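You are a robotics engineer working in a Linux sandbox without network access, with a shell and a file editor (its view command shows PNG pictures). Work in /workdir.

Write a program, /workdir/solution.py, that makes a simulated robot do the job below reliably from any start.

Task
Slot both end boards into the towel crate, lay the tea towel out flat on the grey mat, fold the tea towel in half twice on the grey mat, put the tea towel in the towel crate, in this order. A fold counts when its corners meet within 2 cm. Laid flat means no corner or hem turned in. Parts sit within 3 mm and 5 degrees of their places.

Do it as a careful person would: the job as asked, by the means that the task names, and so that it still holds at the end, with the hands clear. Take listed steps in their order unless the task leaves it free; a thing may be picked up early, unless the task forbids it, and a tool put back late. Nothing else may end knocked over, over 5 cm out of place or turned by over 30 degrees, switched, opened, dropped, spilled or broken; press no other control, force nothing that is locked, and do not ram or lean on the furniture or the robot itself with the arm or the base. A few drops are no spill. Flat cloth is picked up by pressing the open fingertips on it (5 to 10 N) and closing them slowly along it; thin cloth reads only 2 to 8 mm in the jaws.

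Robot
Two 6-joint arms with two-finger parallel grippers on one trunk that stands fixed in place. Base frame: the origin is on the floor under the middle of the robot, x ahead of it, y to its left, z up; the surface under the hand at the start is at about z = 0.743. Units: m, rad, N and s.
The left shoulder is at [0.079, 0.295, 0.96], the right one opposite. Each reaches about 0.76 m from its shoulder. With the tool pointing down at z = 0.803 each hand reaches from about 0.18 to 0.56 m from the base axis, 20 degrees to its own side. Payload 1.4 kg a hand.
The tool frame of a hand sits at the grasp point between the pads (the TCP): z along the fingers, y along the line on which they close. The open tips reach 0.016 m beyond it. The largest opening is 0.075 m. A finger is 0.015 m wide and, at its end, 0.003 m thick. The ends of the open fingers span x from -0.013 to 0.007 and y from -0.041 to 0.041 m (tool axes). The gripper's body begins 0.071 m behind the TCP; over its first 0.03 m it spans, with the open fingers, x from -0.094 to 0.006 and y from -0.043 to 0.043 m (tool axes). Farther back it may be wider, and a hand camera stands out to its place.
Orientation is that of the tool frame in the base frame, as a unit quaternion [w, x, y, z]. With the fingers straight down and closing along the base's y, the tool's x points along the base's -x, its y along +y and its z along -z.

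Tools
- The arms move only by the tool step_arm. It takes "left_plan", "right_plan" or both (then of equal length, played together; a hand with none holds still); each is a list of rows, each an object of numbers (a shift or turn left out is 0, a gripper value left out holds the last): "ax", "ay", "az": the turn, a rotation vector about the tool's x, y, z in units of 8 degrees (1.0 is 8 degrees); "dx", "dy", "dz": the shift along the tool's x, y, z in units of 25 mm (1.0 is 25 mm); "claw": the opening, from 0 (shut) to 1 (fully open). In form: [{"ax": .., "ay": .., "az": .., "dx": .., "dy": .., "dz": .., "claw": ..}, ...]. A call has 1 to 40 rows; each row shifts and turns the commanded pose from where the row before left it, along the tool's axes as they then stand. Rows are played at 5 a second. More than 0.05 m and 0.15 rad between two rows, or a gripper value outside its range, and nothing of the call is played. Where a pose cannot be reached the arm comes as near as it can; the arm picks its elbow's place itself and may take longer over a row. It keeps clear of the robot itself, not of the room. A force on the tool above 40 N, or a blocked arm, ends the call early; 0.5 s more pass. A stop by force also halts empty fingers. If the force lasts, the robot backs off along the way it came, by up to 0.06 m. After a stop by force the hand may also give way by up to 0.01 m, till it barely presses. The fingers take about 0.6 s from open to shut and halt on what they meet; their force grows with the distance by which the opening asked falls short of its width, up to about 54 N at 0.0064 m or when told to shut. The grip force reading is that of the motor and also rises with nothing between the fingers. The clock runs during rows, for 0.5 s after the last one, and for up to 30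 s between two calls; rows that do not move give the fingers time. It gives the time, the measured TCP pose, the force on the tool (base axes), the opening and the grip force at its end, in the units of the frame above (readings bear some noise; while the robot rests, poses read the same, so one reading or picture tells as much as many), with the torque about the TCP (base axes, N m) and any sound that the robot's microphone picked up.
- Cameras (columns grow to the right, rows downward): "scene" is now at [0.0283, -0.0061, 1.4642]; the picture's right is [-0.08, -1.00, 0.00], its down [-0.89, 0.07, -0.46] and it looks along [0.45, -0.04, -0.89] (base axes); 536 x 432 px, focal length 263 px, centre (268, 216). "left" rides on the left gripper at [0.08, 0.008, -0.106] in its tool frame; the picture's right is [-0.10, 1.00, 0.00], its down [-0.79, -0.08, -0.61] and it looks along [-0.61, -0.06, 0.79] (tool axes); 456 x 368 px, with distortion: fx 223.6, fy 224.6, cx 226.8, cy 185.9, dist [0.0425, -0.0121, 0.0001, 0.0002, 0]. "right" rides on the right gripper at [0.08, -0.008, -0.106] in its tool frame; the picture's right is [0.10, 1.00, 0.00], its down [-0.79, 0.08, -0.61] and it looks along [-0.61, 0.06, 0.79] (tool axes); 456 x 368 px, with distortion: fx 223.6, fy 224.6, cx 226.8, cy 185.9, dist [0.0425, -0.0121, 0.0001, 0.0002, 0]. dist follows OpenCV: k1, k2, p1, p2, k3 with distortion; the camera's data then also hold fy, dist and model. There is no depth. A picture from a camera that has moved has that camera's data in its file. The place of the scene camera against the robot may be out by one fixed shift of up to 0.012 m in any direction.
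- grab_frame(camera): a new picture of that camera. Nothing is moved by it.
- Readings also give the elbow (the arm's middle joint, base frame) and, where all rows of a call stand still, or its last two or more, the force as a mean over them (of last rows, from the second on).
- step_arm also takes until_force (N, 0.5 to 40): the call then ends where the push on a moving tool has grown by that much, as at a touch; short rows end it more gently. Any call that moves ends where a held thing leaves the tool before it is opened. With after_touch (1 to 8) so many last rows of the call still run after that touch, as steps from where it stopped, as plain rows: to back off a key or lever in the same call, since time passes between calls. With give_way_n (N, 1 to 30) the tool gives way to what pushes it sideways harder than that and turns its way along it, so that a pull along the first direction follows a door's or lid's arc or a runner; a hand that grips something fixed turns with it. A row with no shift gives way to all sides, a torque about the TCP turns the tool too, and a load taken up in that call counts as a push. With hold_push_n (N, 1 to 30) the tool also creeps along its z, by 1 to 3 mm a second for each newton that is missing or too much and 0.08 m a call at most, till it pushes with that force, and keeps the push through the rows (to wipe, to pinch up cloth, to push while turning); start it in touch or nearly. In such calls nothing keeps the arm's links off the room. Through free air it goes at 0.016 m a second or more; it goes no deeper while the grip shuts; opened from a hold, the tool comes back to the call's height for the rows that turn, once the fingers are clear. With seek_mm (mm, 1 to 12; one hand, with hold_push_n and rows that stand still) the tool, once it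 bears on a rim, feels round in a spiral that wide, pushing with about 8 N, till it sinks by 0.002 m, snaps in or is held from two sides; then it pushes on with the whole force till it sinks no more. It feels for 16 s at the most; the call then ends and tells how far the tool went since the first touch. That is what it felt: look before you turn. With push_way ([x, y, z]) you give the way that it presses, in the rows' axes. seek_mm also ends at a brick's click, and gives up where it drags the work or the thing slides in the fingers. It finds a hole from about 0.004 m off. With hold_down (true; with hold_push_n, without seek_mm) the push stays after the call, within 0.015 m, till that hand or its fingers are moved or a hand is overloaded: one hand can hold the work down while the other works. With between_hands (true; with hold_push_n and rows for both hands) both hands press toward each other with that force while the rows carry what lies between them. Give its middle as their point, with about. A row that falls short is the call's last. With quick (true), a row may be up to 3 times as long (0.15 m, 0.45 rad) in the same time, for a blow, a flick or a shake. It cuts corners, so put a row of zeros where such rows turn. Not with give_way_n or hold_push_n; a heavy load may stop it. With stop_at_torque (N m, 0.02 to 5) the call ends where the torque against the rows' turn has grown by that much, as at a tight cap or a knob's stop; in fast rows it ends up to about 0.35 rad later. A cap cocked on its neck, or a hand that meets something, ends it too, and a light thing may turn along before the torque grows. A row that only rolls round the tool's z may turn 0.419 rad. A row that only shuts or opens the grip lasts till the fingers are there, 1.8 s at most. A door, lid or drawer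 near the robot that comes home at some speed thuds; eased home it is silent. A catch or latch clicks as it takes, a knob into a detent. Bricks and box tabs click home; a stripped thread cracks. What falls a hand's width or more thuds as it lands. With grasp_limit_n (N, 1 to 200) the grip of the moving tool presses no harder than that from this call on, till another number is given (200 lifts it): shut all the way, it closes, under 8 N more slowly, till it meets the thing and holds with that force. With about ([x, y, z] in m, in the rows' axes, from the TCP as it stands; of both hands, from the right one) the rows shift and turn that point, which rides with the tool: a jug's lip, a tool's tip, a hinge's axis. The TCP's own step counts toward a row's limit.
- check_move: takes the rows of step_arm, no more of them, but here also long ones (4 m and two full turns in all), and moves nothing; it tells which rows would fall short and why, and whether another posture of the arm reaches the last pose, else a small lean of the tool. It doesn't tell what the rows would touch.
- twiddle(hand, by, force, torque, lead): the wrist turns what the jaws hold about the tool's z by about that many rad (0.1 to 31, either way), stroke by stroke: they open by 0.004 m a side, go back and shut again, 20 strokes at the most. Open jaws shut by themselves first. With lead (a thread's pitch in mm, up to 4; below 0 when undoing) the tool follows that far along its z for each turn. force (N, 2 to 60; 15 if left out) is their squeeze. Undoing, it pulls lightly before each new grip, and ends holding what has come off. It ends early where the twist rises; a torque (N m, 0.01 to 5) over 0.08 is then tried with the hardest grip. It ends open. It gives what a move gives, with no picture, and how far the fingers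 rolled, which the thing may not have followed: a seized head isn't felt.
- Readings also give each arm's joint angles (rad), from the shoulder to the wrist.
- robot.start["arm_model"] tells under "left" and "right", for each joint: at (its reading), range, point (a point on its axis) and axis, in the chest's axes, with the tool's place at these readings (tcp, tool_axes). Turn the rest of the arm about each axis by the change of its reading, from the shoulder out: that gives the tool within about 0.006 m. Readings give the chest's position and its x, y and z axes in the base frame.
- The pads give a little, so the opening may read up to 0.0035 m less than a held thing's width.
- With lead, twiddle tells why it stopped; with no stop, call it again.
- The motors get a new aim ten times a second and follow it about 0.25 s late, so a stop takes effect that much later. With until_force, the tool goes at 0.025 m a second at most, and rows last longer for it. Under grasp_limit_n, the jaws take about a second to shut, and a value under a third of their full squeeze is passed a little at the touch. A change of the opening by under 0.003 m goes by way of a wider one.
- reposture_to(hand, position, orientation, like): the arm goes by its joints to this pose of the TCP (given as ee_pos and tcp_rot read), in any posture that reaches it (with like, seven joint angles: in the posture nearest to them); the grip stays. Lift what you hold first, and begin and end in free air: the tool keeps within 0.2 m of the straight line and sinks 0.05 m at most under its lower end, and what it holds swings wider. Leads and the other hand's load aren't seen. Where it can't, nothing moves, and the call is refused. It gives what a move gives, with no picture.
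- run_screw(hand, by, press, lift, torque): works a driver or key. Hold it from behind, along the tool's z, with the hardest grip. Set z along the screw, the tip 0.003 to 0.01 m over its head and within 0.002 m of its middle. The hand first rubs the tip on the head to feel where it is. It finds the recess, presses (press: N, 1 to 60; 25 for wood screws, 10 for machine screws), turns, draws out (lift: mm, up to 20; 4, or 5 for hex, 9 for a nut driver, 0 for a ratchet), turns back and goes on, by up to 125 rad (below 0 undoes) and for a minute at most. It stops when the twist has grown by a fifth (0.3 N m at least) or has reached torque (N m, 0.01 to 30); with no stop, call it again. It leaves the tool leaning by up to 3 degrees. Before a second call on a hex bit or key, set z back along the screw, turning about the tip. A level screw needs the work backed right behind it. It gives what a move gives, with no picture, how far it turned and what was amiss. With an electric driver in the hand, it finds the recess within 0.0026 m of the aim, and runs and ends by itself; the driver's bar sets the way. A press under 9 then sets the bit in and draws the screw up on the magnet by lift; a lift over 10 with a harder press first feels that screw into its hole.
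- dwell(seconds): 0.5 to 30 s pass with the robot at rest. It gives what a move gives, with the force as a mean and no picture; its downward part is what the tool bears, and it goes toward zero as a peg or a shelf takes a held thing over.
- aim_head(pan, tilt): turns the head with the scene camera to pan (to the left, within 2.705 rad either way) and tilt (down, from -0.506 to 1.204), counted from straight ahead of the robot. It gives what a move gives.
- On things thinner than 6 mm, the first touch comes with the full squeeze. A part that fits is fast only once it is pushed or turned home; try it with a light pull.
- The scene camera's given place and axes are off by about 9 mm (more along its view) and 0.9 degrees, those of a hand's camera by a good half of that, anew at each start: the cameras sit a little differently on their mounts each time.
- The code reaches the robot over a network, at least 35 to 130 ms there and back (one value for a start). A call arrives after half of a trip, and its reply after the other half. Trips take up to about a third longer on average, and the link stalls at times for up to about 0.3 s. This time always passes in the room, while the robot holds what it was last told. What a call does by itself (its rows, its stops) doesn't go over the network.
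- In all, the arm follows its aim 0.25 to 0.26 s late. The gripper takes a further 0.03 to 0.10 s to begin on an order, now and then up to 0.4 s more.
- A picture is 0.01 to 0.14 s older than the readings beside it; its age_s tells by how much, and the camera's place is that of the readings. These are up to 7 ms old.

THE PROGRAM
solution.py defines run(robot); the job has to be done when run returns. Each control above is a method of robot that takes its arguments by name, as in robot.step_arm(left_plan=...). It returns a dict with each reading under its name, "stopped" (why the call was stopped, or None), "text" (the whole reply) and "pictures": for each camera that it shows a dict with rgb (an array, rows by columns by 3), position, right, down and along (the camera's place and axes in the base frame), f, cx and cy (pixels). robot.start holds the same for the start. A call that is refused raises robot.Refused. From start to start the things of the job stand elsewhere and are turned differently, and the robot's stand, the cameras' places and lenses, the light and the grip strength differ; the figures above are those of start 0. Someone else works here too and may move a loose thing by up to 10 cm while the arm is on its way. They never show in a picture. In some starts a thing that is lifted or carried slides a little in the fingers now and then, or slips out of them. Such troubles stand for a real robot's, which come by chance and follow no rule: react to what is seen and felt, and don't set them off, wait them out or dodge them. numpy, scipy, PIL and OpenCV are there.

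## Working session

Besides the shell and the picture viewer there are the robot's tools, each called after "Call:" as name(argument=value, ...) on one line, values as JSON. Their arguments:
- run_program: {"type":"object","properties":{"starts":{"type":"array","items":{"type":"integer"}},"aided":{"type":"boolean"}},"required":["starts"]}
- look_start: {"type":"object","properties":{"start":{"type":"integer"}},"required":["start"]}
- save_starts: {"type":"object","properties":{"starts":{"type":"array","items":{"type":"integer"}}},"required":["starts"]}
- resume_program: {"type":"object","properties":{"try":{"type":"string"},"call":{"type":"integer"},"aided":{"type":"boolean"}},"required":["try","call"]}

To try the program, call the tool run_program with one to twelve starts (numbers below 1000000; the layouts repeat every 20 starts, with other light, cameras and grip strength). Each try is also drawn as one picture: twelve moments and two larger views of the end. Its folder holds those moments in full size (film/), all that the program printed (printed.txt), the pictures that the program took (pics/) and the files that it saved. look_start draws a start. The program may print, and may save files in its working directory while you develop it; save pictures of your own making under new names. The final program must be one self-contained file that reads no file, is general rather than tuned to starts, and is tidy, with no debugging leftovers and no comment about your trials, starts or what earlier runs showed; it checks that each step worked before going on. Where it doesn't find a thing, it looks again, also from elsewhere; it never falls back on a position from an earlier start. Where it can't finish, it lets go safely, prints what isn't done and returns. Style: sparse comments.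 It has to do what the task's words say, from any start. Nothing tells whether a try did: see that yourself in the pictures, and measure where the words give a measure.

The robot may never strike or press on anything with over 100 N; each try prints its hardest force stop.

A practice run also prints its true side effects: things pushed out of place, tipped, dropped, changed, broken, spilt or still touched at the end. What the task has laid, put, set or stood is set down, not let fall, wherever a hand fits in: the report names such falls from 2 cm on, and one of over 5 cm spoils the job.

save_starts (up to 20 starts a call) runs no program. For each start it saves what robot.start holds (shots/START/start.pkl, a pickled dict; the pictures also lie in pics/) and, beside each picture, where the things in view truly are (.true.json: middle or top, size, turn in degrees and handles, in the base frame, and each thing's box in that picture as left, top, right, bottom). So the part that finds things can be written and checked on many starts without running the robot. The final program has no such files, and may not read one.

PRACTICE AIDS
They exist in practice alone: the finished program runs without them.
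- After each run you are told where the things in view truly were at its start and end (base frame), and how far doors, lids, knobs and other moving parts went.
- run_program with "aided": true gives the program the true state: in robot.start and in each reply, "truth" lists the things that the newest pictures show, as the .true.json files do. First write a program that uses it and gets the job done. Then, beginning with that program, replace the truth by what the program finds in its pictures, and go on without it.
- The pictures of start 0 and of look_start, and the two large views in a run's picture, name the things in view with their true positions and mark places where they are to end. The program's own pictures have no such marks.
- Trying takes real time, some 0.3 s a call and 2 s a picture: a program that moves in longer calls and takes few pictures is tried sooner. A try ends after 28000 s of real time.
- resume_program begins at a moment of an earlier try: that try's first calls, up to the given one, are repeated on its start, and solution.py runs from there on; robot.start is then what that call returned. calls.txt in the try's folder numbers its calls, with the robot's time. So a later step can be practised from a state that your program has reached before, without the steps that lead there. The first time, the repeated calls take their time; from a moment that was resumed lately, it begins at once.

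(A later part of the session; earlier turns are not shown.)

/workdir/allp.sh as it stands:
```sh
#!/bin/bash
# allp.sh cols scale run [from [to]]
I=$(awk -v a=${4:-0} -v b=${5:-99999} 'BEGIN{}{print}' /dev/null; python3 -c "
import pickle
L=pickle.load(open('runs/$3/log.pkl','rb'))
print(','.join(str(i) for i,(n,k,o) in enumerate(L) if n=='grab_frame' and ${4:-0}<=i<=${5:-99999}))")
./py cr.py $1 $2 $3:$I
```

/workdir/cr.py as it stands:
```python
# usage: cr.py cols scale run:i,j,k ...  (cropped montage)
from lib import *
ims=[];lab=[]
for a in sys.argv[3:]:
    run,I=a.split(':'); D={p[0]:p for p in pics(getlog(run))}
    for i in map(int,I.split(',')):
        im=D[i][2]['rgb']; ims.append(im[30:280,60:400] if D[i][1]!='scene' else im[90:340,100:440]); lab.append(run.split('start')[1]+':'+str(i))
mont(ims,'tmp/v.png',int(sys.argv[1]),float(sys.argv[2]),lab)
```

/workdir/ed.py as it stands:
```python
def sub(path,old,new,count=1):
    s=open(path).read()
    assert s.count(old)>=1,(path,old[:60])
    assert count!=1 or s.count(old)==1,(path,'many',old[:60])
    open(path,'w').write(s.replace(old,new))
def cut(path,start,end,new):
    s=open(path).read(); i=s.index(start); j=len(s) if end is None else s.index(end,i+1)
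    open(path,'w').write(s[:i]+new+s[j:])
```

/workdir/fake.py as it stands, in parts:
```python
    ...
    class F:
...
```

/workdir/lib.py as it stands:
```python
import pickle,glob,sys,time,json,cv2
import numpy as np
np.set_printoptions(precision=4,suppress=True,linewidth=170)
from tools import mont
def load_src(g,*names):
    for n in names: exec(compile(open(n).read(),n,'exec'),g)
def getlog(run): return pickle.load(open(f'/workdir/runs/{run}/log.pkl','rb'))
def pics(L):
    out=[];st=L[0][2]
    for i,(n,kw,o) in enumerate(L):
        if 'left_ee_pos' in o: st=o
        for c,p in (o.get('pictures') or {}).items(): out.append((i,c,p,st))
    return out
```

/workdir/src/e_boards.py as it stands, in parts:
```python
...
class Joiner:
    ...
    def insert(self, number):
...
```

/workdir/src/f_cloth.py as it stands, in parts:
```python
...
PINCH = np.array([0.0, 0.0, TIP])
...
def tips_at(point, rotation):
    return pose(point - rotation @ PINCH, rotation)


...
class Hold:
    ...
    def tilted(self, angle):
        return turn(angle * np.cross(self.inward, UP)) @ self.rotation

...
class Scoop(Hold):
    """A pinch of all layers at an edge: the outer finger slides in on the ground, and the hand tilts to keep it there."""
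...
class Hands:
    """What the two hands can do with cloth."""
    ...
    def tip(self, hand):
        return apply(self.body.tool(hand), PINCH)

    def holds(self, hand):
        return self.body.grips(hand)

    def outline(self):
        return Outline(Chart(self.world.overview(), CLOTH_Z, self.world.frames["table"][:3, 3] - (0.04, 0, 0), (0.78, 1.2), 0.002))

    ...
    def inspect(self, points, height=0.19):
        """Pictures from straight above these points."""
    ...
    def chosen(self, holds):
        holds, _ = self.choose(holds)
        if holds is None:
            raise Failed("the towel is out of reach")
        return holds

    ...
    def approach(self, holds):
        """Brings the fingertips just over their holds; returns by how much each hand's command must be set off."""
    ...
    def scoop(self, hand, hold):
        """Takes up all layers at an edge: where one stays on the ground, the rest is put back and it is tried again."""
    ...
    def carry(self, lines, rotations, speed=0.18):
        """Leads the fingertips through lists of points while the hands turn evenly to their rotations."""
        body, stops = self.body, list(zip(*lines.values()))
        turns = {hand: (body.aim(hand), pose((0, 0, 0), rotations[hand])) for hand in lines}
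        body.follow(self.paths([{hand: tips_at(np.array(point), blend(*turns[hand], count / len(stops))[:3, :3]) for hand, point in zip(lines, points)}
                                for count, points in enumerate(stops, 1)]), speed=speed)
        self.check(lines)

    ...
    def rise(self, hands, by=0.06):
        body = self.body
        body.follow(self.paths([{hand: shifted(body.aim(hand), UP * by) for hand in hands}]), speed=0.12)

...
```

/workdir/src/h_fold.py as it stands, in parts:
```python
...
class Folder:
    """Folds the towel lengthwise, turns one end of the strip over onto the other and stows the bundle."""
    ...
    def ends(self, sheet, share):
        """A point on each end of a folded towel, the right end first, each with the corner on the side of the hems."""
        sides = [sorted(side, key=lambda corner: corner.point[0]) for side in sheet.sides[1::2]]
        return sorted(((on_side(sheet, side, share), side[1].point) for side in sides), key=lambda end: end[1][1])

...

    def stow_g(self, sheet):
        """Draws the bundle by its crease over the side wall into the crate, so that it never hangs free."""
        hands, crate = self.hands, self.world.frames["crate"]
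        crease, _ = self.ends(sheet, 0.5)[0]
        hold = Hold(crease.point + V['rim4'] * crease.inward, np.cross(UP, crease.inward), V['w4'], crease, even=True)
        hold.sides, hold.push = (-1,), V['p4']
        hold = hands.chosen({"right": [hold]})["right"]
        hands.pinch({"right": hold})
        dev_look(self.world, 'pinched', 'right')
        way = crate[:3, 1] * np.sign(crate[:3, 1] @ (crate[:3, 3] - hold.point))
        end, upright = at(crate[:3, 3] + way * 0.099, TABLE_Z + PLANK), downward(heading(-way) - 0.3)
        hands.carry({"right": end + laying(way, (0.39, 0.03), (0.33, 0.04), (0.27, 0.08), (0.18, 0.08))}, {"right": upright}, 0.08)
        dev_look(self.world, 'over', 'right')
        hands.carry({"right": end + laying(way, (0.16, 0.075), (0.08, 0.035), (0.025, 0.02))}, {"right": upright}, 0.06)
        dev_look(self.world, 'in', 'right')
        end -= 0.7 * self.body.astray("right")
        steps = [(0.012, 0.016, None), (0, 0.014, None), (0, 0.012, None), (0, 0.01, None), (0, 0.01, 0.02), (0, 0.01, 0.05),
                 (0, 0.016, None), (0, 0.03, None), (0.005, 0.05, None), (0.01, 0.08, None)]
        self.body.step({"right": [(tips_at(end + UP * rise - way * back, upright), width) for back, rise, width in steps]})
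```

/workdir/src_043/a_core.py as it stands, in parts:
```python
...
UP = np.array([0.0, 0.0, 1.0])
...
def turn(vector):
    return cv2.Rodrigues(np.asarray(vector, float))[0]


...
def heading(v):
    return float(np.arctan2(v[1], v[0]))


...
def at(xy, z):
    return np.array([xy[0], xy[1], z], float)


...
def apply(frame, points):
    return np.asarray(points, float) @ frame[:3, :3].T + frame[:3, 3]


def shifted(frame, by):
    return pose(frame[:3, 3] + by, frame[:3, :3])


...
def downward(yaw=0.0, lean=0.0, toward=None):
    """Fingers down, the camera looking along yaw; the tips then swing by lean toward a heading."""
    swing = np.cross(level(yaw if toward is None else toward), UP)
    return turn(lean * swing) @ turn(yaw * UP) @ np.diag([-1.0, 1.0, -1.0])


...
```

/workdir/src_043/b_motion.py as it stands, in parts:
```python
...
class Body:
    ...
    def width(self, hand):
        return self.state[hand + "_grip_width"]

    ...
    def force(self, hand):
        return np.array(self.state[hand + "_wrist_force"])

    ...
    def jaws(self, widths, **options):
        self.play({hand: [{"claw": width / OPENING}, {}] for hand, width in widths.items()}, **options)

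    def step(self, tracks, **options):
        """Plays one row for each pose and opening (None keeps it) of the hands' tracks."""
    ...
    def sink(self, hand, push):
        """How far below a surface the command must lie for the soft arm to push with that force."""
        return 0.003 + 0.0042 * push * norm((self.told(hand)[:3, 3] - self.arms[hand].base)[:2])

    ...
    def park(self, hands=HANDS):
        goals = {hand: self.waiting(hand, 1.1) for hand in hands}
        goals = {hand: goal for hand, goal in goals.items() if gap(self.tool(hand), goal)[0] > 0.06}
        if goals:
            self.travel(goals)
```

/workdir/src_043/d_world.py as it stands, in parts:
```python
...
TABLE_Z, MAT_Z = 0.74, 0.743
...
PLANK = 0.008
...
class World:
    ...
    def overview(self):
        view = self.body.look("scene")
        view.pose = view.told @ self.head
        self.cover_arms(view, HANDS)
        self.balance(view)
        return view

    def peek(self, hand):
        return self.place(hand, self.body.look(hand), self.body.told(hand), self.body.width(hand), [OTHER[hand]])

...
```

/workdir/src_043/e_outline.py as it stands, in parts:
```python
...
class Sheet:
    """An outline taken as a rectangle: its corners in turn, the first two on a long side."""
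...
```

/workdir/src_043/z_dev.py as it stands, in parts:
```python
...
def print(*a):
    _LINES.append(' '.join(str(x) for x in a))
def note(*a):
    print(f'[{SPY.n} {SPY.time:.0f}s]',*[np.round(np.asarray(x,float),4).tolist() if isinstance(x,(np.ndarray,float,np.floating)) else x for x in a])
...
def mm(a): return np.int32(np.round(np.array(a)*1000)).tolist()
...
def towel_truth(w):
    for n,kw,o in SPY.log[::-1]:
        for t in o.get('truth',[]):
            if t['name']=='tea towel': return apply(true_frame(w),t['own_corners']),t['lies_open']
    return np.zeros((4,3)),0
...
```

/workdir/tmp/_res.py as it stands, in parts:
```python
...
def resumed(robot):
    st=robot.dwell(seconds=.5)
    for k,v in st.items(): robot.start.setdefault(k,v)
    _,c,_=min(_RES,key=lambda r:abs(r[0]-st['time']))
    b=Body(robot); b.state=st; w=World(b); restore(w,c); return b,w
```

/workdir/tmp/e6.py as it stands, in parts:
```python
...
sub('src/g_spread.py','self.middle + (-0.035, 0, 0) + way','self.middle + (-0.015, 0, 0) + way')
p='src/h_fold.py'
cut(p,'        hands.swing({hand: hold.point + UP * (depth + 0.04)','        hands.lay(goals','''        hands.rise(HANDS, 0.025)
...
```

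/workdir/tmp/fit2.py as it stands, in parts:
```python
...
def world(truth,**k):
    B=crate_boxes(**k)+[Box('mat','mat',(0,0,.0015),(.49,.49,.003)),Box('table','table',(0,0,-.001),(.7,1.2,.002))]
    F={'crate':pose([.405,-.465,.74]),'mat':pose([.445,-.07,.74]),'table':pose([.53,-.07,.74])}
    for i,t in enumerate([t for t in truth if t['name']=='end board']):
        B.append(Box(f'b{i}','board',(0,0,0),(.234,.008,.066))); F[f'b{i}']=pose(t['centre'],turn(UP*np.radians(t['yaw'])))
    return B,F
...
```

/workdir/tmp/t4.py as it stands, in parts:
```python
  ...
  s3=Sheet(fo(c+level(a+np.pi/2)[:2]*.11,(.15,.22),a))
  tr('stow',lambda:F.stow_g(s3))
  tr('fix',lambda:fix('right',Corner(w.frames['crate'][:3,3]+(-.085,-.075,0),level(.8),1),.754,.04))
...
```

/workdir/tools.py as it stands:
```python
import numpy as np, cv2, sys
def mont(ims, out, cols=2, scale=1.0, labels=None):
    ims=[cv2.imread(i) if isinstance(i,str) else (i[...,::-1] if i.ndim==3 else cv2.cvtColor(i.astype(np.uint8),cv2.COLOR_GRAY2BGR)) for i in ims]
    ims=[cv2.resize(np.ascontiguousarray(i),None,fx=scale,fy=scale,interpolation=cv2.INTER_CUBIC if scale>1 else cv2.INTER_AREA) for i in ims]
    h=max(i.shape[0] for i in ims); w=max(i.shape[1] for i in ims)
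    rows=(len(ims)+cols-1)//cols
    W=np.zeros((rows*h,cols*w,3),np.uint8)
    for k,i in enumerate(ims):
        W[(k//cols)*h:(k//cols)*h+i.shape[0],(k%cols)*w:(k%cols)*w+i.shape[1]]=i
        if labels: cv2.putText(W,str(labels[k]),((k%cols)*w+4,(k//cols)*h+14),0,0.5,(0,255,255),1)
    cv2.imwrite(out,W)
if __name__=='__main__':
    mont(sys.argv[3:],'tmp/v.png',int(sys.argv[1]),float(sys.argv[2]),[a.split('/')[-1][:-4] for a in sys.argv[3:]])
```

View /workdir/tmp/v.png

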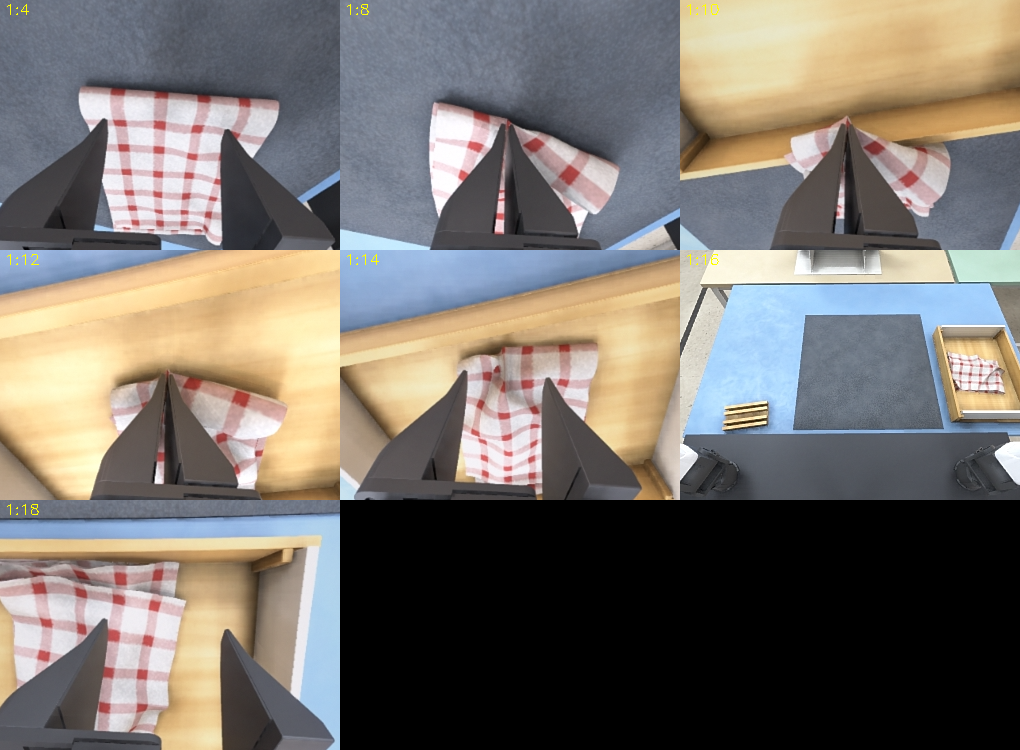

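```bash
cd /workdir && cat > tmp/e.py <<'EOF'
from ed import *
cut('src/h_fold.py','\n    def stow_g(self, sheet):',None,'')
EOF
python3 -c "import sys;sys.path.insert(0,'.');exec(open('tmp/e.py').read())"; sed -i 's/F.stow_g/F.stow/' tmp/t4.py tmp/x9.py
cat > tmp/x10.py <<'EOF'

def run(robot):
    b,w=resumed(robot); H=Hands(w); F=Folder(H)
    def log(t,cam='right'):
        w.peek(cam) if cam!='scene' else w.overview()
        c=towel_truth(w)[0]; print('!',SPY.n,t,mm(H.tip('right')),mm(c[0]),mm(c[1:]-c[0]),b.width('right'))
    b.park(); sh=Sheet(H.outline())
    crease,_=F.ends(sh,.5)[0]; hold=Scoop(crease,4); hold.sides=(-1,); hold=H.chosen({'right':[hold]})['right']; H.scoop('right',hold); log('scooped')
    R={'right':hold.rotation}; P=lambda d,z:hold.point-hold.inward*d+UP*z
    for d,z in((.03,.03),(.06,.03),(.1,.03),(.14,.08),(.13,.15),(.08,.25)):
        H.carry({'right':[P(d,z)]},R,.08); log((d,z),'scene' if z>.1 else 'right')
    crate=w.frames['crate']; way = crate[:3, 1] * np.sign(crate[:3, 1] @ (crate[:3, 3] - hold.point))
    end, upright = at(crate[:3, 3] + way * 0.085, TABLE_Z + PLANK), downward(heading(way) + np.pi / 2)
    leaning = turn(0.2 * np.cross(way, UP)) @ upright
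    for d,z in((.27,.22),(.2,.19),(.14,.14),(.08,.09),(.04,.04),(0.0,.015)):
        H.carry({'right':[end-way*d+UP*z]},{'right':leaning},.08); log((d,z),'scene')
    steps = [(0, 0.012, None), (0, 0.01, None), (0.002, 0.012, 0.012), (0.006, 0.014, 0.02),
                 (0.006, 0.016, None), (0.008, 0.03, None), (0.016, 0.05, None), (0.03, 0.08, None)]
    b.step({"right": [(tips_at(end + UP * rise - way * back, leaning), width) for back, rise, width in steps]})
    log('let go'); b.park(); log('end','scene'); c=towel_truth(w)[0]; H.inspect({'right':c.mean(0)+(-.03,-.03,0)},.23)
EOF
./mkres tmp/x10.py 042_start1:72
```

```text
(no output)
```

Call:
resume_program(try="042_start1", call=329, aided=true)

```text
start 1: the program ran to its end; ended at 676 s after 44 calls; force stops 0; side effects: none; picture: runs/047_start1/film.png
truly, at the start (base frame, m): end board middle [0.223, 0.329, 0.778], turned -82.0 degrees; end board middle [0.273, 0.336, 0.778], turned -82.0 degrees; tea towel middle [0.498, 0.309, 0.759], its own corners [[0.451, 0.386, 0.741], [0.403, 0.274, 0.741], [0.595, 0.3, 0.741], [0.554, 0.376, 0.741]], 24% lying open; grey mat top [0.445, -0.07, 0.743], turned -90.0 degrees; towel crate top [0.405, -0.465, 0.748], turned -90.0 degrees; board rest middle [0.248, 0.332, 0.75], turned -82.0 degrees
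truly, at the end (base frame, m): end board middle [0.234, -0.469, 0.781], turned 90.0 degrees; end board middle [0.564, -0.473, 0.781], turned -90.0 degrees; tea towel middle [0.394, -0.426, 0.766], its own corners [[0.47, -0.37, 0.757], [0.345, -0.331, 0.751], [0.468, -0.316, 0.756], [0.465, -0.383, 0.754]], 27% lying open; grey mat top [0.445, -0.07, 0.743], turned -90.0 degrees; towel crate top [0.4, -0.47, 0.748], turned -91.0 degrees; towel crate middle [0.4, -0.47, 0.77], turned -91.0 degrees; board rest middle [0.247, 0.332, 0.75], turned -82.0 degrees
! 14 scooped [382, 7, 772] [382, 170, 748] [[0, 1, 3], [1, 2, 5], [2, -12, 4]] 0.0086
! 16 (0.03, 0.03) [395, -24, 774] [382, 170, 749] [[0, 1, 2], [1, 2, 4], [2, -12, 4]] 0.0086
! 18 (0.06, 0.03) [403, -52, 770] [386, 162, 750] [[1, 0, 2], [11, -15, -2], [13, -31, 3]] 0.0086
! 20 (0.1, 0.03) [416, -90, 768] [402, 125, 750] [[1, 0, 2], [11, -16, -2], [13, -32, 3]] 0.0086
! 22 (0.14, 0.08) [430, -127, 817] [428, 67, 750] [[1, 0, 2], [10, -16, -1], [12, -32, 3]] 0.0086
! 24 (0.13, 0.15) [427, -121, 887] [452, 13, 750] [[1, 0, 2], [9, -15, -3], [11, -30, 0]] 0.0086
! 26 (0.08, 0.25) [410, -75, 988] [512, -63, 796] [[-40, 15, -52], [-64, 35, -52], [-17, 46, 40]] 0.0086
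! 28 (0.27, 0.22) [403, -276, 967] [478, -266, 766] [[-88, 153, -20], [-40, 146, -22], [-1, -11, 33]] 0.0086
! 30 (0.2, 0.19) [402, -347, 938] [469, -329, 756] [[-90, 201, -10], [-23, 173, -9], [-5, 2, 10]] 0.0086
! 32 (0.14, 0.14) [404, -407, 889] [468, -328, 756] [[-88, 192, -8], [-21, 158, -12], [-3, 15, -5]] 0.0086
! 34 (0.08, 0.09) [403, -467, 838] [468, -326, 757] [[-138, 143, -13], [-22, 128, -13], [-2, 12, 14]] 0.0086
! 36 (0.04, 0.04) [402, -505, 788] [482, -318, 785] [[-131, 90, -41], [-17, 64, -41], [-7, -30, 19]] 0.0086
! 38 (0.0, 0.015) [402, -546, 763] [474, -361, 757] [[-126, 36, -6], [-3, 51, -3], [-6, -12, -3]] 0.0086
! 40 let go [402, -517, 822] [473, -361, 757] [[-125, 39, -6], [-2, 54, -1], [-5, -13, -3]] 0.0204
! 42 end [193, -561, 949] [473, -361, 757] [[-125, 39, -6], [-2, 54, -1], [-5, -13, -3]] 0.0204
wall 115 cpu 2
```

```bash
cd /workdir && ./allp.sh 4 0.8 047_start1 14 60
```

```text
(no output)
```

View /workdir/tmp/v.png

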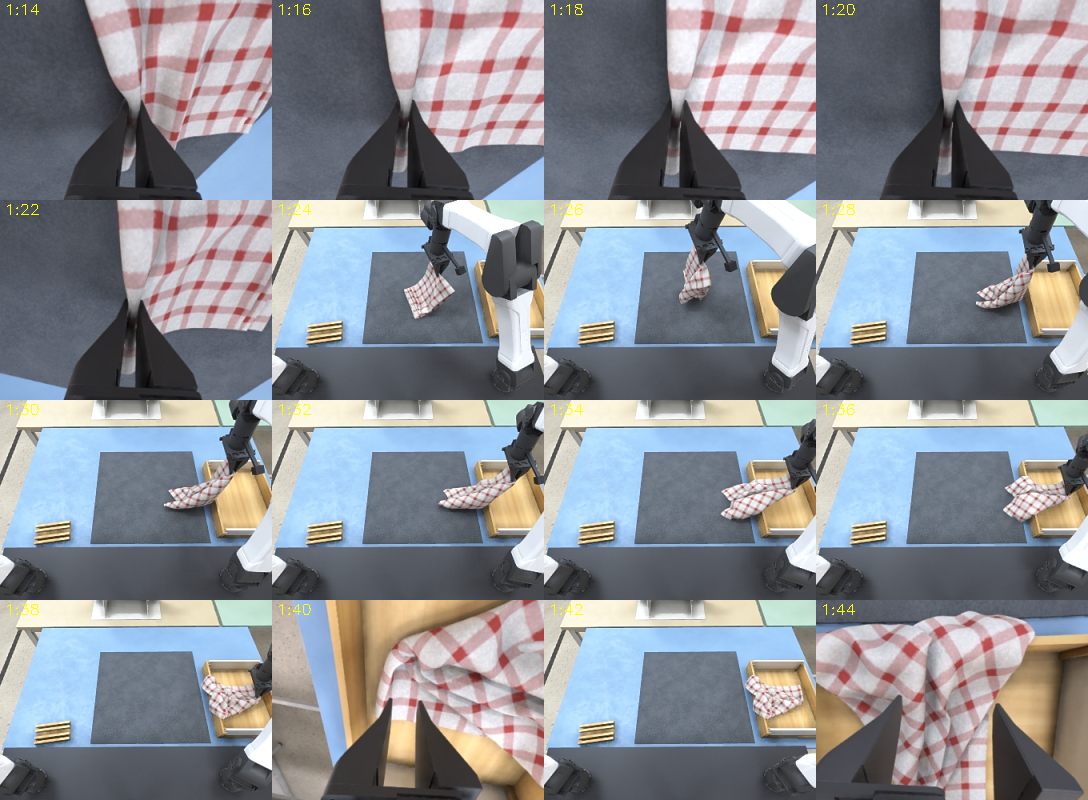

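```bash
cd /workdir && cat > tmp/x10.py <<'EOF'

class Nip(Hold):
    def __init__(self, mark, slope, deep, width, push):
        super().__init__(mark.point + deep * mark.inward, mark.inward, width, mark)
        self.slope, self.push, self.deep = slope, push, deep
    def tilt(self, opened): return self.slope
    def awkward(self, outward, lean): return 5 * lean ** 2
    def pose(self, opened=1.0, rise=0.0, outward=0.0):
        rotation = self.tilted(self.slope); across = rotation[:, 1] * np.sign(rotation[:, 1] @ self.inward)
        return tips_at(self.point - self.inward * outward + UP * (rise + .003) + across * opened * self.width / 2, rotation)
def nip(H,hand,hold):
    b=H.body; back=hold.deep+.012; hold.point=hold.point-back*hold.inward
    offset,low=H.approach({hand:hold})[hand],-b.sink(hand,hold.push); hold.point=hold.point+back*hold.inward
    def play(*steps):
        b.step({hand:[(shifted(hold.pose(*s),offset),s[0]*hold.width) for s in steps]})
        behind=(apply(hold.pose(steps[-1][0]),PINCH)-H.tip(hand))@hold.inward
        note('nip',np.round(steps[-1],3),'behind',mm(behind),mm(H.tip(hand)[2]-apply(hold.pose(steps[-1][0]),PINCH)[2]),b.width(hand),b.force(hand)); return behind
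    behind=play((1,.008,back),(1,0,back),(1,low,back),(1,low,back),*[(1,low,o) for o in np.linspace(back,-.004,7)]); lead=.004
    while behind>.003 and lead<.03: lead+=behind; behind=play((1,low,-lead))
    H.world.peek(hand)
    play(*[(o,low,-lead) for o in(.8,.6,.4,.2,0,0)],(0,.005,0),(0,.02,0))
def run(robot):
    b,w=resumed(robot); H=Hands(w); F=Folder(H); hold=None
    def log(t,cam='right'):
        w.peek(cam) if cam!='scene' else w.overview()
        A=np.array([hold.inward,np.cross(hold.inward,UP)]).T
        c=towel_truth(w)[0]; print('!',SPY.n,t,mm((c[0]-H.tip('right'))@A),mm((c[1:]-c[0])@A),b.width('right'))
    for var in VARS:
        b.park(); sh=Sheet(H.outline())
        crease,_=F.ends(sh,.5)[0]; hold=Nip(crease,*var); hold.sides=(-1,); hold=H.chosen({'right':[hold]})['right']; log(var,'scene')
        nip(H,'right',hold); log('scooped')
        if H.holds('right'):
            R={'right':hold.rotation}; P=lambda d,z:hold.point-hold.inward*d+UP*z
            H.carry({'right':[P(hold.deep+.035,.025)]},R,.08); log('dragged')
            H.carry({'right':[P(hold.deep+.04,.012)]},R,.08)
        b.jaws({'right':.02}); H.rise(['right']); log('let go')
EOF
cp tmp/x10.py tmp/x10b.py; echo 'VARS=[(.6,.012,.035,2),(.85,.02,.035,2),(.85,.035,.05,2),(.4,.025,.05,2)]' >> tmp/x10b.py
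./mkres tmp/x10b.py 042_start1:72
```

```text
(no output)
```

Call:
resume_program(try="042_start1", call=329, aided=true)

```text
start 1: the program ran to its end; ended at 711 s after 68 calls; force stops 0; side effects: none; picture: runs/048_start1/film.png
truly, at the start (base frame, m): end board middle [0.223, 0.329, 0.778], turned -82.0 degrees; end board middle [0.273, 0.336, 0.778], turned -82.0 degrees; tea towel middle [0.498, 0.309, 0.759], its own corners [[0.451, 0.386, 0.741], [0.403, 0.274, 0.741], [0.595, 0.3, 0.741], [0.554, 0.376, 0.741]], 24% lying open; grey mat top [0.445, -0.07, 0.743], turned -90.0 degrees; towel crate top [0.405, -0.465, 0.748], turned -90.0 degrees; board rest middle [0.248, 0.332, 0.75], turned -82.0 degrees
truly, at the end (base frame, m): end board middle [0.234, -0.469, 0.781], turned 90.0 degrees; end board middle [0.564, -0.473, 0.781], turned -90.0 degrees; tea towel middle [0.453, -0.212, 0.748], its own corners [[0.459, -0.074, 0.75], [0.46, -0.074, 0.752], [0.479, -0.095, 0.749], [0.487, -0.116, 0.753]], 27% lying open; grey mat top [0.445, -0.07, 0.743], turned -90.0 degrees; towel crate middle [0.4, -0.47, 0.77], turned -91.0 degrees; board rest middle [0.247, 0.332, 0.75], turned -82.0 degrees
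! 3 (0.6, 0.012, 0.035, 2) [620, 430] [[1, 0], [2, 2], [-12, -3]] 0.0362
! 11 scooped [202, 59] [[0, 1], [-16, 8], [-33, 5]] 0.0034
! 13 dragged [202, 53] [[0, 2], [-22, 11], [-38, 8]] 0.0032
! 17 let go [208, 58] [[0, 2], [-22, 11], [-38, 8]] 0.0202
! 20 (0.85, 0.02, 0.035, 2) [575, 426] [[0, 2], [-22, 11], [-38, 9]] 0.0202
! 28 scooped [189, 58] [[0, 1], [-22, 11], [-38, 9]] 0.004
! 30 dragged [187, 57] [[0, 1], [-23, 10], [-39, 8]] 0.0037
! 34 let go [193, 58] [[0, 1], [-23, 10], [-39, 8]] 0.0199
! 37 (0.85, 0.035, 0.05, 2) [508, 435] [[0, 1], [-23, 10], [-39, 8]] 0.0199
! 45 scooped [177, 58] [[0, 1], [-23, 10], [-38, 8]] 0.004
! 47 dragged [176, 48] [[0, 1], [-23, 10], [-42, 9]] 0.0039
! 51 let go [183, 48] [[0, 1], [-23, 10], [-41, 9]] 0.0199
! 54 (0.4, 0.025, 0.05, 2) [406, 454] [[0, 1], [-24, 9], [-41, 6]] 0.0199
! 62 scooped [190, 61] [[-1, 0], [-29, 9], [-51, 6]] 0.0044
! 64 dragged [187, 57] [[-1, 2], [-29, 10], [-51, 7]] 0.0044
! 68 let go [190, 55] [[0, 1], [-27, 9], [-50, 8]] 0.0203
wall 163 cpu 3
```

```bash
cd /workdir && grep nip runs/048_start1/out.txt; ./allp.sh 7 0.55 048_start1 1 100
```

```text
[7 641s] nip [1.0, -0.007, -0.004] behind 5 -1 0.0347 [0.3, -0.7, 1.4]
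[8 642s] nip [1.0, -0.007, -0.009] behind -1 -2 0.0351 [2.9, -1.5, 2.0]
[10 645s] nip [0.0, 0.02, 0.0] behind -3 16 0.0034 [0.4, -0.1, -1.5]
[24 662s] nip [1.0, -0.006, -0.004] behind 6 -1 0.0347 [5.1, -3.0, 2.8]
[25 663s] nip [1.0, -0.006, -0.01] behind -1 -1 0.0347 [-3.0, -6.0, 7.5]
[27 665s] nip [0.0, 0.02, 0.0] behind -5 18 0.004 [3.3, 0.2, -2.7]
[41 683s] nip [1.0, -0.006, -0.004] behind 8 0 0.0499 [10.4, -4.7, 1.5]
[42 684s] nip [1.0, -0.006, -0.012] behind 1 0 0.0499 [6.8, -4.3, 2.4]
[44 686s] nip [0.0, 0.02, 0.0] behind -4 16 0.004 [3.7, 0.6, -1.3]
[58 703s] nip [1.0, -0.007, -0.004] behind 7 -2 0.05 [4.3, -3.2, 2.5]
[59 704s] nip [1.0, -0.007, -0.011] behind 1 -3 0.05 [4.0, -2.2, 3.0]
[61 706s] nip [0.0, 0.02, 0.0] behind -4 18 0.0044 [0.2, 0.2, -1.4]
```

View /workdir/tmp/v.png

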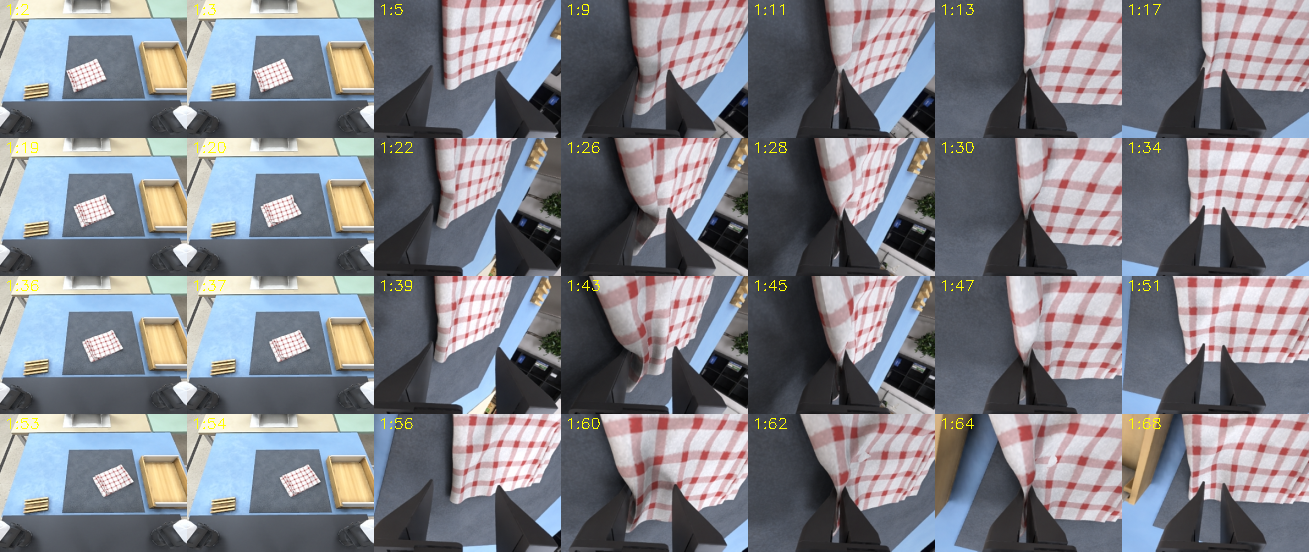

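```bash
cd /workdir && cat > tmp/tr.py <<'EOF'
# usage: tr.py run from to : true towel corners at each call
from lib import *
L=getlog(sys.argv[1]); last=None
for i in range(int(sys.argv[2]),min(int(sys.argv[3]),len(L))):
    t=[t for t in L[i][2].get('truth',[]) if t['name']=='tea towel']
    if t:
        c=np.int32(np.round(np.array(t[0]['own_corners'])*1000)).tolist()
        if c!=last: print(i,L[i][0],c,t[0]['lies_open'],t[0].get('size'))
        last=c
EOF
./py tmp/tr.py 048_start1 1 20; ./py tmp/tr.py 047_start1 1 22; ./allp.sh 3 1.2 048_start1 5 19
```

```text
1 dwell [[381, 162, 749], [381, 163, 751], [382, 164, 753], [382, 150, 752]] 0.26 None
10 step_arm [[381, 162, 750], [382, 162, 752], [394, 150, 748], [397, 133, 754]] 0.26 None
12 step_arm [[396, 118, 750], [398, 118, 752], [414, 101, 749], [417, 84, 753]] 0.25 None
13 grab_frame [[396, 117, 750], [398, 118, 752], [414, 100, 749], [417, 84, 753]] 0.25 None
16 step_arm [[396, 117, 750], [398, 118, 752], [414, 100, 749], [417, 84, 752]] 0.27 None
1 dwell [[381, 162, 749], [381, 163, 751], [382, 164, 753], [382, 150, 752]] 0.26 None
9 step_arm [[380, 162, 749], [381, 163, 751], [382, 164, 753], [382, 150, 752]] 0.26 None
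10 step_arm [[381, 162, 748], [381, 163, 751], [382, 164, 752], [382, 151, 752]] 0.22 None
11 step_arm [[381, 162, 748], [381, 163, 751], [382, 164, 753], [383, 150, 752]] 0.21 None
15 step_arm [[381, 162, 749], [381, 163, 751], [382, 164, 753], [383, 150, 753]] 0.24 None
17 step_arm [[385, 154, 750], [386, 154, 752], [396, 139, 748], [398, 123, 753]] 0.26 None
19 step_arm [[401, 117, 750], [402, 117, 752], [412, 101, 748], [414, 85, 753]] 0.26 None
21 step_arm [[426, 59, 750], [427, 59, 752], [436, 43, 749], [438, 27, 753]] 0.23 None
```

View /workdir/tmp/v.png

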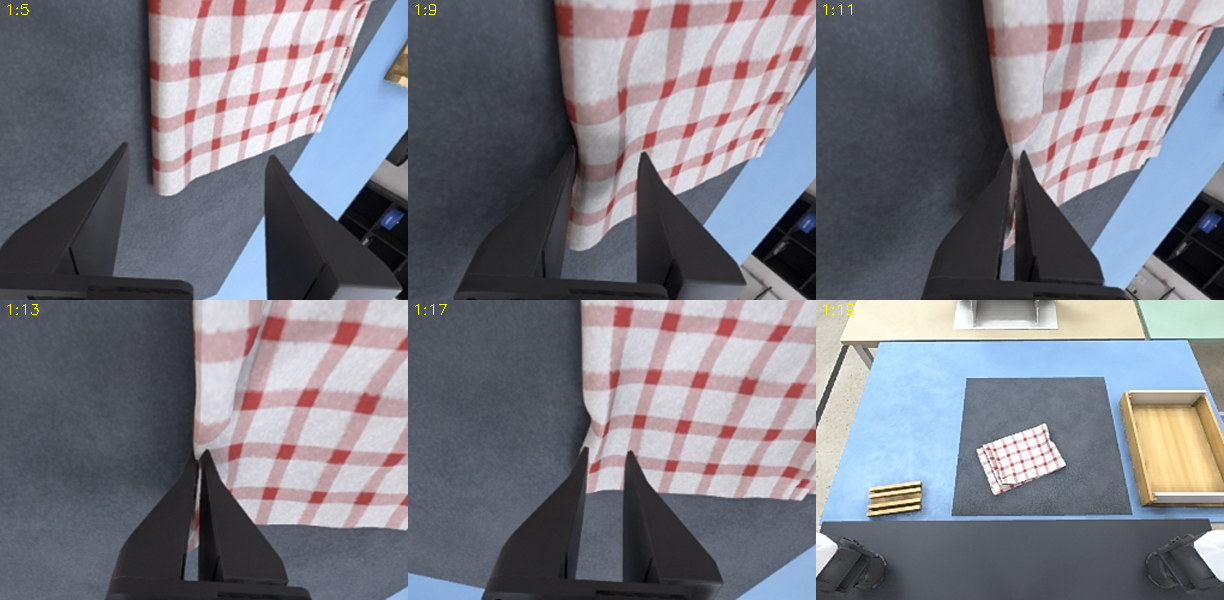

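```bash
cd /workdir && cp tmp/x10.py tmp/x10b.py; echo 'VARS=[(1.05,.022,.04,2),(1.05,.022,.04,2)]' >> tmp/x10b.py
./mkres tmp/x10b.py 042_start1:72
```

```text
(no output)
```

Call:
resume_program(try="042_start1", call=329, aided=true)

```text
start 1: the program ran to its end; ended at 671 s after 34 calls; force stops 0; side effects: none; picture: runs/049_start1/film.png
truly, at the start (base frame, m): end board middle [0.223, 0.329, 0.778], turned -82.0 degrees; end board middle [0.273, 0.336, 0.778], turned -82.0 degrees; tea towel middle [0.498, 0.309, 0.759], its own corners [[0.451, 0.386, 0.741], [0.403, 0.274, 0.741], [0.595, 0.3, 0.741], [0.554, 0.376, 0.741]], 24% lying open; grey mat top [0.445, -0.07, 0.743], turned -90.0 degrees; towel crate top [0.405, -0.465, 0.748], turned -90.0 degrees; board rest middle [0.248, 0.332, 0.75], turned -82.0 degrees
truly, at the end (base frame, m): end board middle [0.234, -0.469, 0.781], turned 90.0 degrees; tea towel middle [0.396, -0.067, 0.749], its own corners [[0.415, 0.067, 0.75], [0.419, 0.063, 0.749], [0.419, 0.06, 0.75], [0.439, 0.022, 0.753]], 26% lying open; grey mat top [0.445, -0.07, 0.743], turned -90.0 degrees; board rest middle [0.247, 0.332, 0.75], turned -82.0 degrees; towel crate middle [0.4, -0.47, 0.77], turned -91.0 degrees
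! 3 (1.05, 0.022, 0.04, 2) [620, 430] [[1, 0], [2, 2], [-12, -3]] 0.0362
! 11 scooped [194, 57] [[1, 1], [2, 2], [-17, 0]] 0.002
! 13 dragged [210, 60] [[-1, 2], [-2, 2], [-42, 4]] 0.002
! 17 let go [215, 64] [[-1, 2], [0, 1], [-43, 4]] 0.0199
! 20 (1.05, 0.022, 0.04, 2) [598, 409] [[-1, 2], [0, 1], [-43, 6]] 0.0199
! 28 scooped [190, 50] [[0, 1], [-3, 1], [-45, 8]] 0.0071
! 30 dragged [184, 43] [[-5, 3], [-8, 2], [-50, 10]] 0.0039
! 34 let go [192, 45] [[-5, 3], [-8, 2], [-50, 9]] 0.02
wall 99 cpu 1
```

```bash
cd /workdir && cp tmp/x10.py tmp/x10b.py; echo 'VARS=[(.85,.035,.05,2),(.85,.02,.04,2)]' >> tmp/x10b.py
./mkres tmp/x10b.py 042_start1:72
```

```text
(no output)
```

Call:
resume_program(try="042_start1", call=329, aided=true)

```text
start 1: the program ran to its end; ended at 662 s after 24 calls; force stops 1, the hardest at 40 N; side effects: tt towel is still touched; picture: runs/050_start1/film.png
truly, at the start (base frame, m): end board middle [0.223, 0.329, 0.778], turned -82.0 degrees; end board middle [0.273, 0.336, 0.778], turned -82.0 degrees; tea towel middle [0.498, 0.309, 0.759], its own corners [[0.451, 0.386, 0.741], [0.403, 0.274, 0.741], [0.595, 0.3, 0.741], [0.554, 0.376, 0.741]], 24% lying open; grey mat top [0.445, -0.07, 0.743], turned -90.0 degrees; towel crate top [0.405, -0.465, 0.748], turned -90.0 degrees; board rest middle [0.248, 0.332, 0.75], turned -82.0 degrees
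truly, at the end (base frame, m): end board middle [0.234, -0.469, 0.781], turned 90.0 degrees; end board middle [0.564, -0.473, 0.781], turned -90.0 degrees; tea towel middle [0.386, -0.033, 0.75], its own corners [[0.416, 0.089, 0.75], [0.422, 0.085, 0.749], [0.422, 0.085, 0.75], [0.422, 0.071, 0.752]], 23% lying open; grey mat top [0.445, -0.07, 0.743], turned -90.0 degrees; board rest middle [0.247, 0.332, 0.75], turned -82.0 degrees; towel crate middle [0.4, -0.47, 0.77], turned -91.0 degrees
! 3 (0.85, 0.035, 0.05, 2) [620, 430] [[1, 0], [2, 2], [-12, -3]] 0.0362
! 10 scooped [178, 59] [[-5, 3], [-6, 4], [-19, -1]] 0.0038
! 12 dragged [167, 64] [[-6, 4], [-6, 4], [-19, -1]] 0.0038
! 16 let go [173, 66] [[-6, 4], [-6, 4], [-19, -1]] 0.0198
! 19 (0.85, 0.02, 0.04, 2) [542, 432] [[-6, 4], [-6, 4], [-19, 0]] 0.0198
CRASH e behind>.003 and lead<.03: lead+=behind; behind=play((1,low,-lead))
                                                         ~~~~^^^^^^^^^^^^^^^
  File "solution.py", line 2050, in play
    b.step({hand:[(shifted(hold.pose(*s),offset),s[0]*hold.width) for s in steps]})
    ~~~~~~^^^^^^^^^^^^^^^^^^^^^^^^^^^^^^^^^^^^^^^^^^^^^^^^^^^^^^^^^^^^^^^^^^^^^^^^^
  File "solution.py", line 368, in step
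    raise Halted(reason)
<run_path>.Halted: stopped in row 1 (right hand): the force on the tool passed its limit at 40 N (the readings are from after the stop); the commanded pose is now the measured one

wall 84 cpu 1
```

```bash
cd /workdir && for r in 03[0-9]_start1 04[0-2]_start1; do for d in runs/$r; do [ -f $d/out.txt ] && grep -A4 "FOLD2" $d/out.txt | grep -v gather | cut -c1-200 | sed "s|^|${d#runs/} |" ; done; done; python3 tmp/folds.py runs/043* | cut -c1-220; grep nip runs/050_start1/out.txt
```

```text
030_start1 ! 44 FOLD2 0.29 [214, 221, 180, 172] [[2, 14], [0, -18], [0, -9], [-1, 14]] spread 32
031_start1 ! 43 FOLD2 0.29 [216, 213, 173, 173] [[-7, -43], [11, 17], [5, 37], [-9, -11]] spread 81
032_start1 ! 36 FOLD2 0.30 [216, 270, 176, 161] [[48, 10, 4], [56, -20, -3], [46, 3, 3], [-150, 8, -5]] spread 208
034_start1 ! 49 FOLD2 0.25 [213, 213, 148, 163] [[2, -1, -5], [-9, -10, -13], [6, 8, 6], [1, 4, 13]] spread 31
035_start1 ! 31 FOLD2 0.25 [195, 233, 147, 145] [[-5, -13, -4], [0, 16, -8], [-9, 21, 10], [13, -24, 4]] spread 50
036_start1 ! 49 FOLD2 0.29 [201, 223, 166, 189] [[-9, 12, 0], [8, -24, -10], [-18, -3, 10], [19, 16, 2]] spread 44
037_start1 ! 44 FOLD2 0.26 [204, 225, 162, 141] [[4, -3, -1], [-4, 2, -6], [11, -5, 2], [-11, 6, 4]] spread 25
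037_start1 [48 563s] pinch {'right': ([393, -13], 106, 0.07, 0.0, 'c3:201', 0.0051)}
037_start1 [50 564s] scooped 420 0
037_start1 [52 568s] lifted [[467, 81, 899], [477, 66, 910], [464, 90, 896], [470, 92, 932]] 0.07
037_start1 [55 574s] hanging [[646, -531, 889], [628, -540, 899], [656, -532, 890], [646, -547, 925]] 0.09
038_start1 ! 44 FOLD2 0.27 [217, 234, 175, 122] [[-4, 1, -2], [-21, 7, -3], [22, -9, -4], [3, 2, 10]] spread 46
038_start1 ! above [-1, -1, 20] [-0.7, 1.3, 2.3] [[-4, 1, -2], [-21, 7, -3], [22, -9, -4], [3, 2, 10]]
038_start1 ! down [-1, 0, 3] [-0.8, 0.4, 4.2] [[-4, 1, 1], [-21, 7, -3], [21, -9, -1], [2, 1, 13]]
038_start1 ! 8 [0, 1, 3] [0.6, -2.3, 3.0] [[-4, 1, 1], [-20, 7, -3], [22, -8, -3], [3, 2, 12]]
038_start1 ! 16 [2, 2, 3] [0.5, -2.5, 1.9] [[-4, 1, 1], [-20, 7, -3], [21, -9, -4], [3, 3, 13]]
039_start1 ! 50 FOLD2 0.26 [199, 219, 163, 160] [[0, 2, -3], [3, -8, -3], [4, 6, -1], [-7, -1, 7]] spread 16
041_start1 ! 58 FOLD2 0.26 [205, 226, 174, 153] [[3, 1, -1], [-3, 1, -3], [8, -3, 1], [-8, 1, 4]] spread 17
041_start1 [66 613s] stroke left [366, 106] [-5, 10] [-2, 9, 0] 30 [1.3, -1.9, 2.6]
041_start1 [69 619s] moved [[0, 0, -1], [0, 0, 0], [-2, 4, 1], [-3, 6, -1]]
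041_start1 ! 71 FIX2 0.26 [197, 227, 176, 153] [[0, 1, -2], [-6, 2, -3], [10, -3, 2], [-4, 0, 3]] spread 16
042_start1 ! 59 FOLD2 0.26 [213, 223, 165, 158] [[5, 1, -2], [3, 1, -1], [4, 2, 1], [-12, -4, 3]] spread 18
042_start1 [67 622s] stroke left [369, 105] [-2, 17] [2, 19, 1] 40 [1.8, -3.7, 3.7]
042_start1 [70 628s] moved [[1, 10, 0], [0, 13, 1], [0, 13, 1], [-1, 16, -2]]
042_start1 ! 72 FIX2 0.26 [216, 221, 167, 159] [[2, 0, -2], [3, 1, 0], [4, 2, 2], [-9, -3, 1]] spread 14

11 236 0.003,0.0,1.0 sides 305 314 432 430 FOLD1 255 [1,-17] [4,-31] FIX1 276 [0,-4] [5,-2] sc 0 FOLD2 293 [[0,-4],[3,-1],[1,-1]] sc 0 STOWED 316 [[70,44],[46,55],[48,51]] 
14 261 0.0,0.008,1.0 sides 316 288 435 436 FOLD1 280 [0,-28] [4,-7] FIX1 301 [-1,-16] [6,-2] sc 0 FOLD2 317 [[0,-17],[11,-12],[9,-4]] sc 144 sc 351 sc 224 sc 420 
17 241 0.0,0.008,3.0 sides 300 296 433 430 FOLD1 259 [-11,0] [-30,-3] FIX1 280 [-5,1] [-5,18] sc 0 FOLD2 295 [[-4,0],[-26,-7],[-49,-19]] 
17 381 0.0,0.008,1.0 sides 310 268 422 392 FOLD1 398 [-4,-16] [-11,-14] FIX1 417 [-4,-5] [10,-9] sc 0 FOLD2 433 [[-2,-7],[-32,-13],[-178,-53]] 
19 369 0.0,0.0,3.0 sides 314 290 423 432 FOLD1 387 [4,-28] [4,-19] FIX1 408 [-1,-7] [5,-3] sc 0 FOLD2 425 [[-1,-7],[-3,-25],[-17,-24]] sc 0 STOWED 449 [[-29,-1],[-21,-20],[-26,-26]] 
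2 258 0.0,0.0,1.0 sides 310 292 430 435 FOLD1 276 [0,-31] [-2,-30] FIX1 297 [-5,-9] [5,-1] sc 0 FOLD2 314 [[0,-8],[35,0],[37,-3]] 
3 305 0.003,0.008,1.0 sides 313 317 435 428 FOLD1 322 [-2,2] [-2,2] FIX1 335 [-2,2] [2,2] sc 0 FOLD2 352 [[-2,4],[11,-3],[7,-4]] sc 0 STOWED 375 [[0,7],[24,-2],[28,3]] 
5 192 0.0,0.0,1.0 sides 309 309 429 437 FOLD1 211 [-3,-27] [-2,-31] FIX1 232 [-3,-2] [5,-2] sc 0 FOLD2 247 [[9,-5],[23,-2],[24,-2]] sc 420 sc 420 sc 420 sc 420 
8 269 0.003,0.0,3.0 sides 309 289 437 435 FOLD1 286 [-14,4] [-10,-33] 
8 365 0.0,0.0,1.0 sides 301 297 425 437 FOLD1 383 [23,-17] [7,3] FIX1 405 [6,0] [2,1] sc 0 FOLD2 421 [[17,-3],[39,4],[38,5]] sc 0 STOWED 443 [[-12,3],[34,10],[30,18]] 
9 189 0.0,0.008,3.0 sides 316 311 432 437 FOLD1 213 [-9,-19] [-5,-31] FIX1 233 [-8,-20] [3,-14] sc 0 FOLD2 250 [[-6,-20],[27,-12],[25,-4]] sc 0 STOWED 272 [[23,7],[219,235],[223,249]] 
[7 641s] nip [1.0, -0.007, -0.004] behind -2 0 0.0497 [-0.2, 0.7, 1.3]
[9 643s] nip [0.0, 0.02, 0.0] behind -4 18 0.0038 [1.8, 1.3, -2.2]
[23 661s] nip [1.0, -0.006, -0.004] behind 7 0 0.0402 [5.9, -3.2, 1.8]
```

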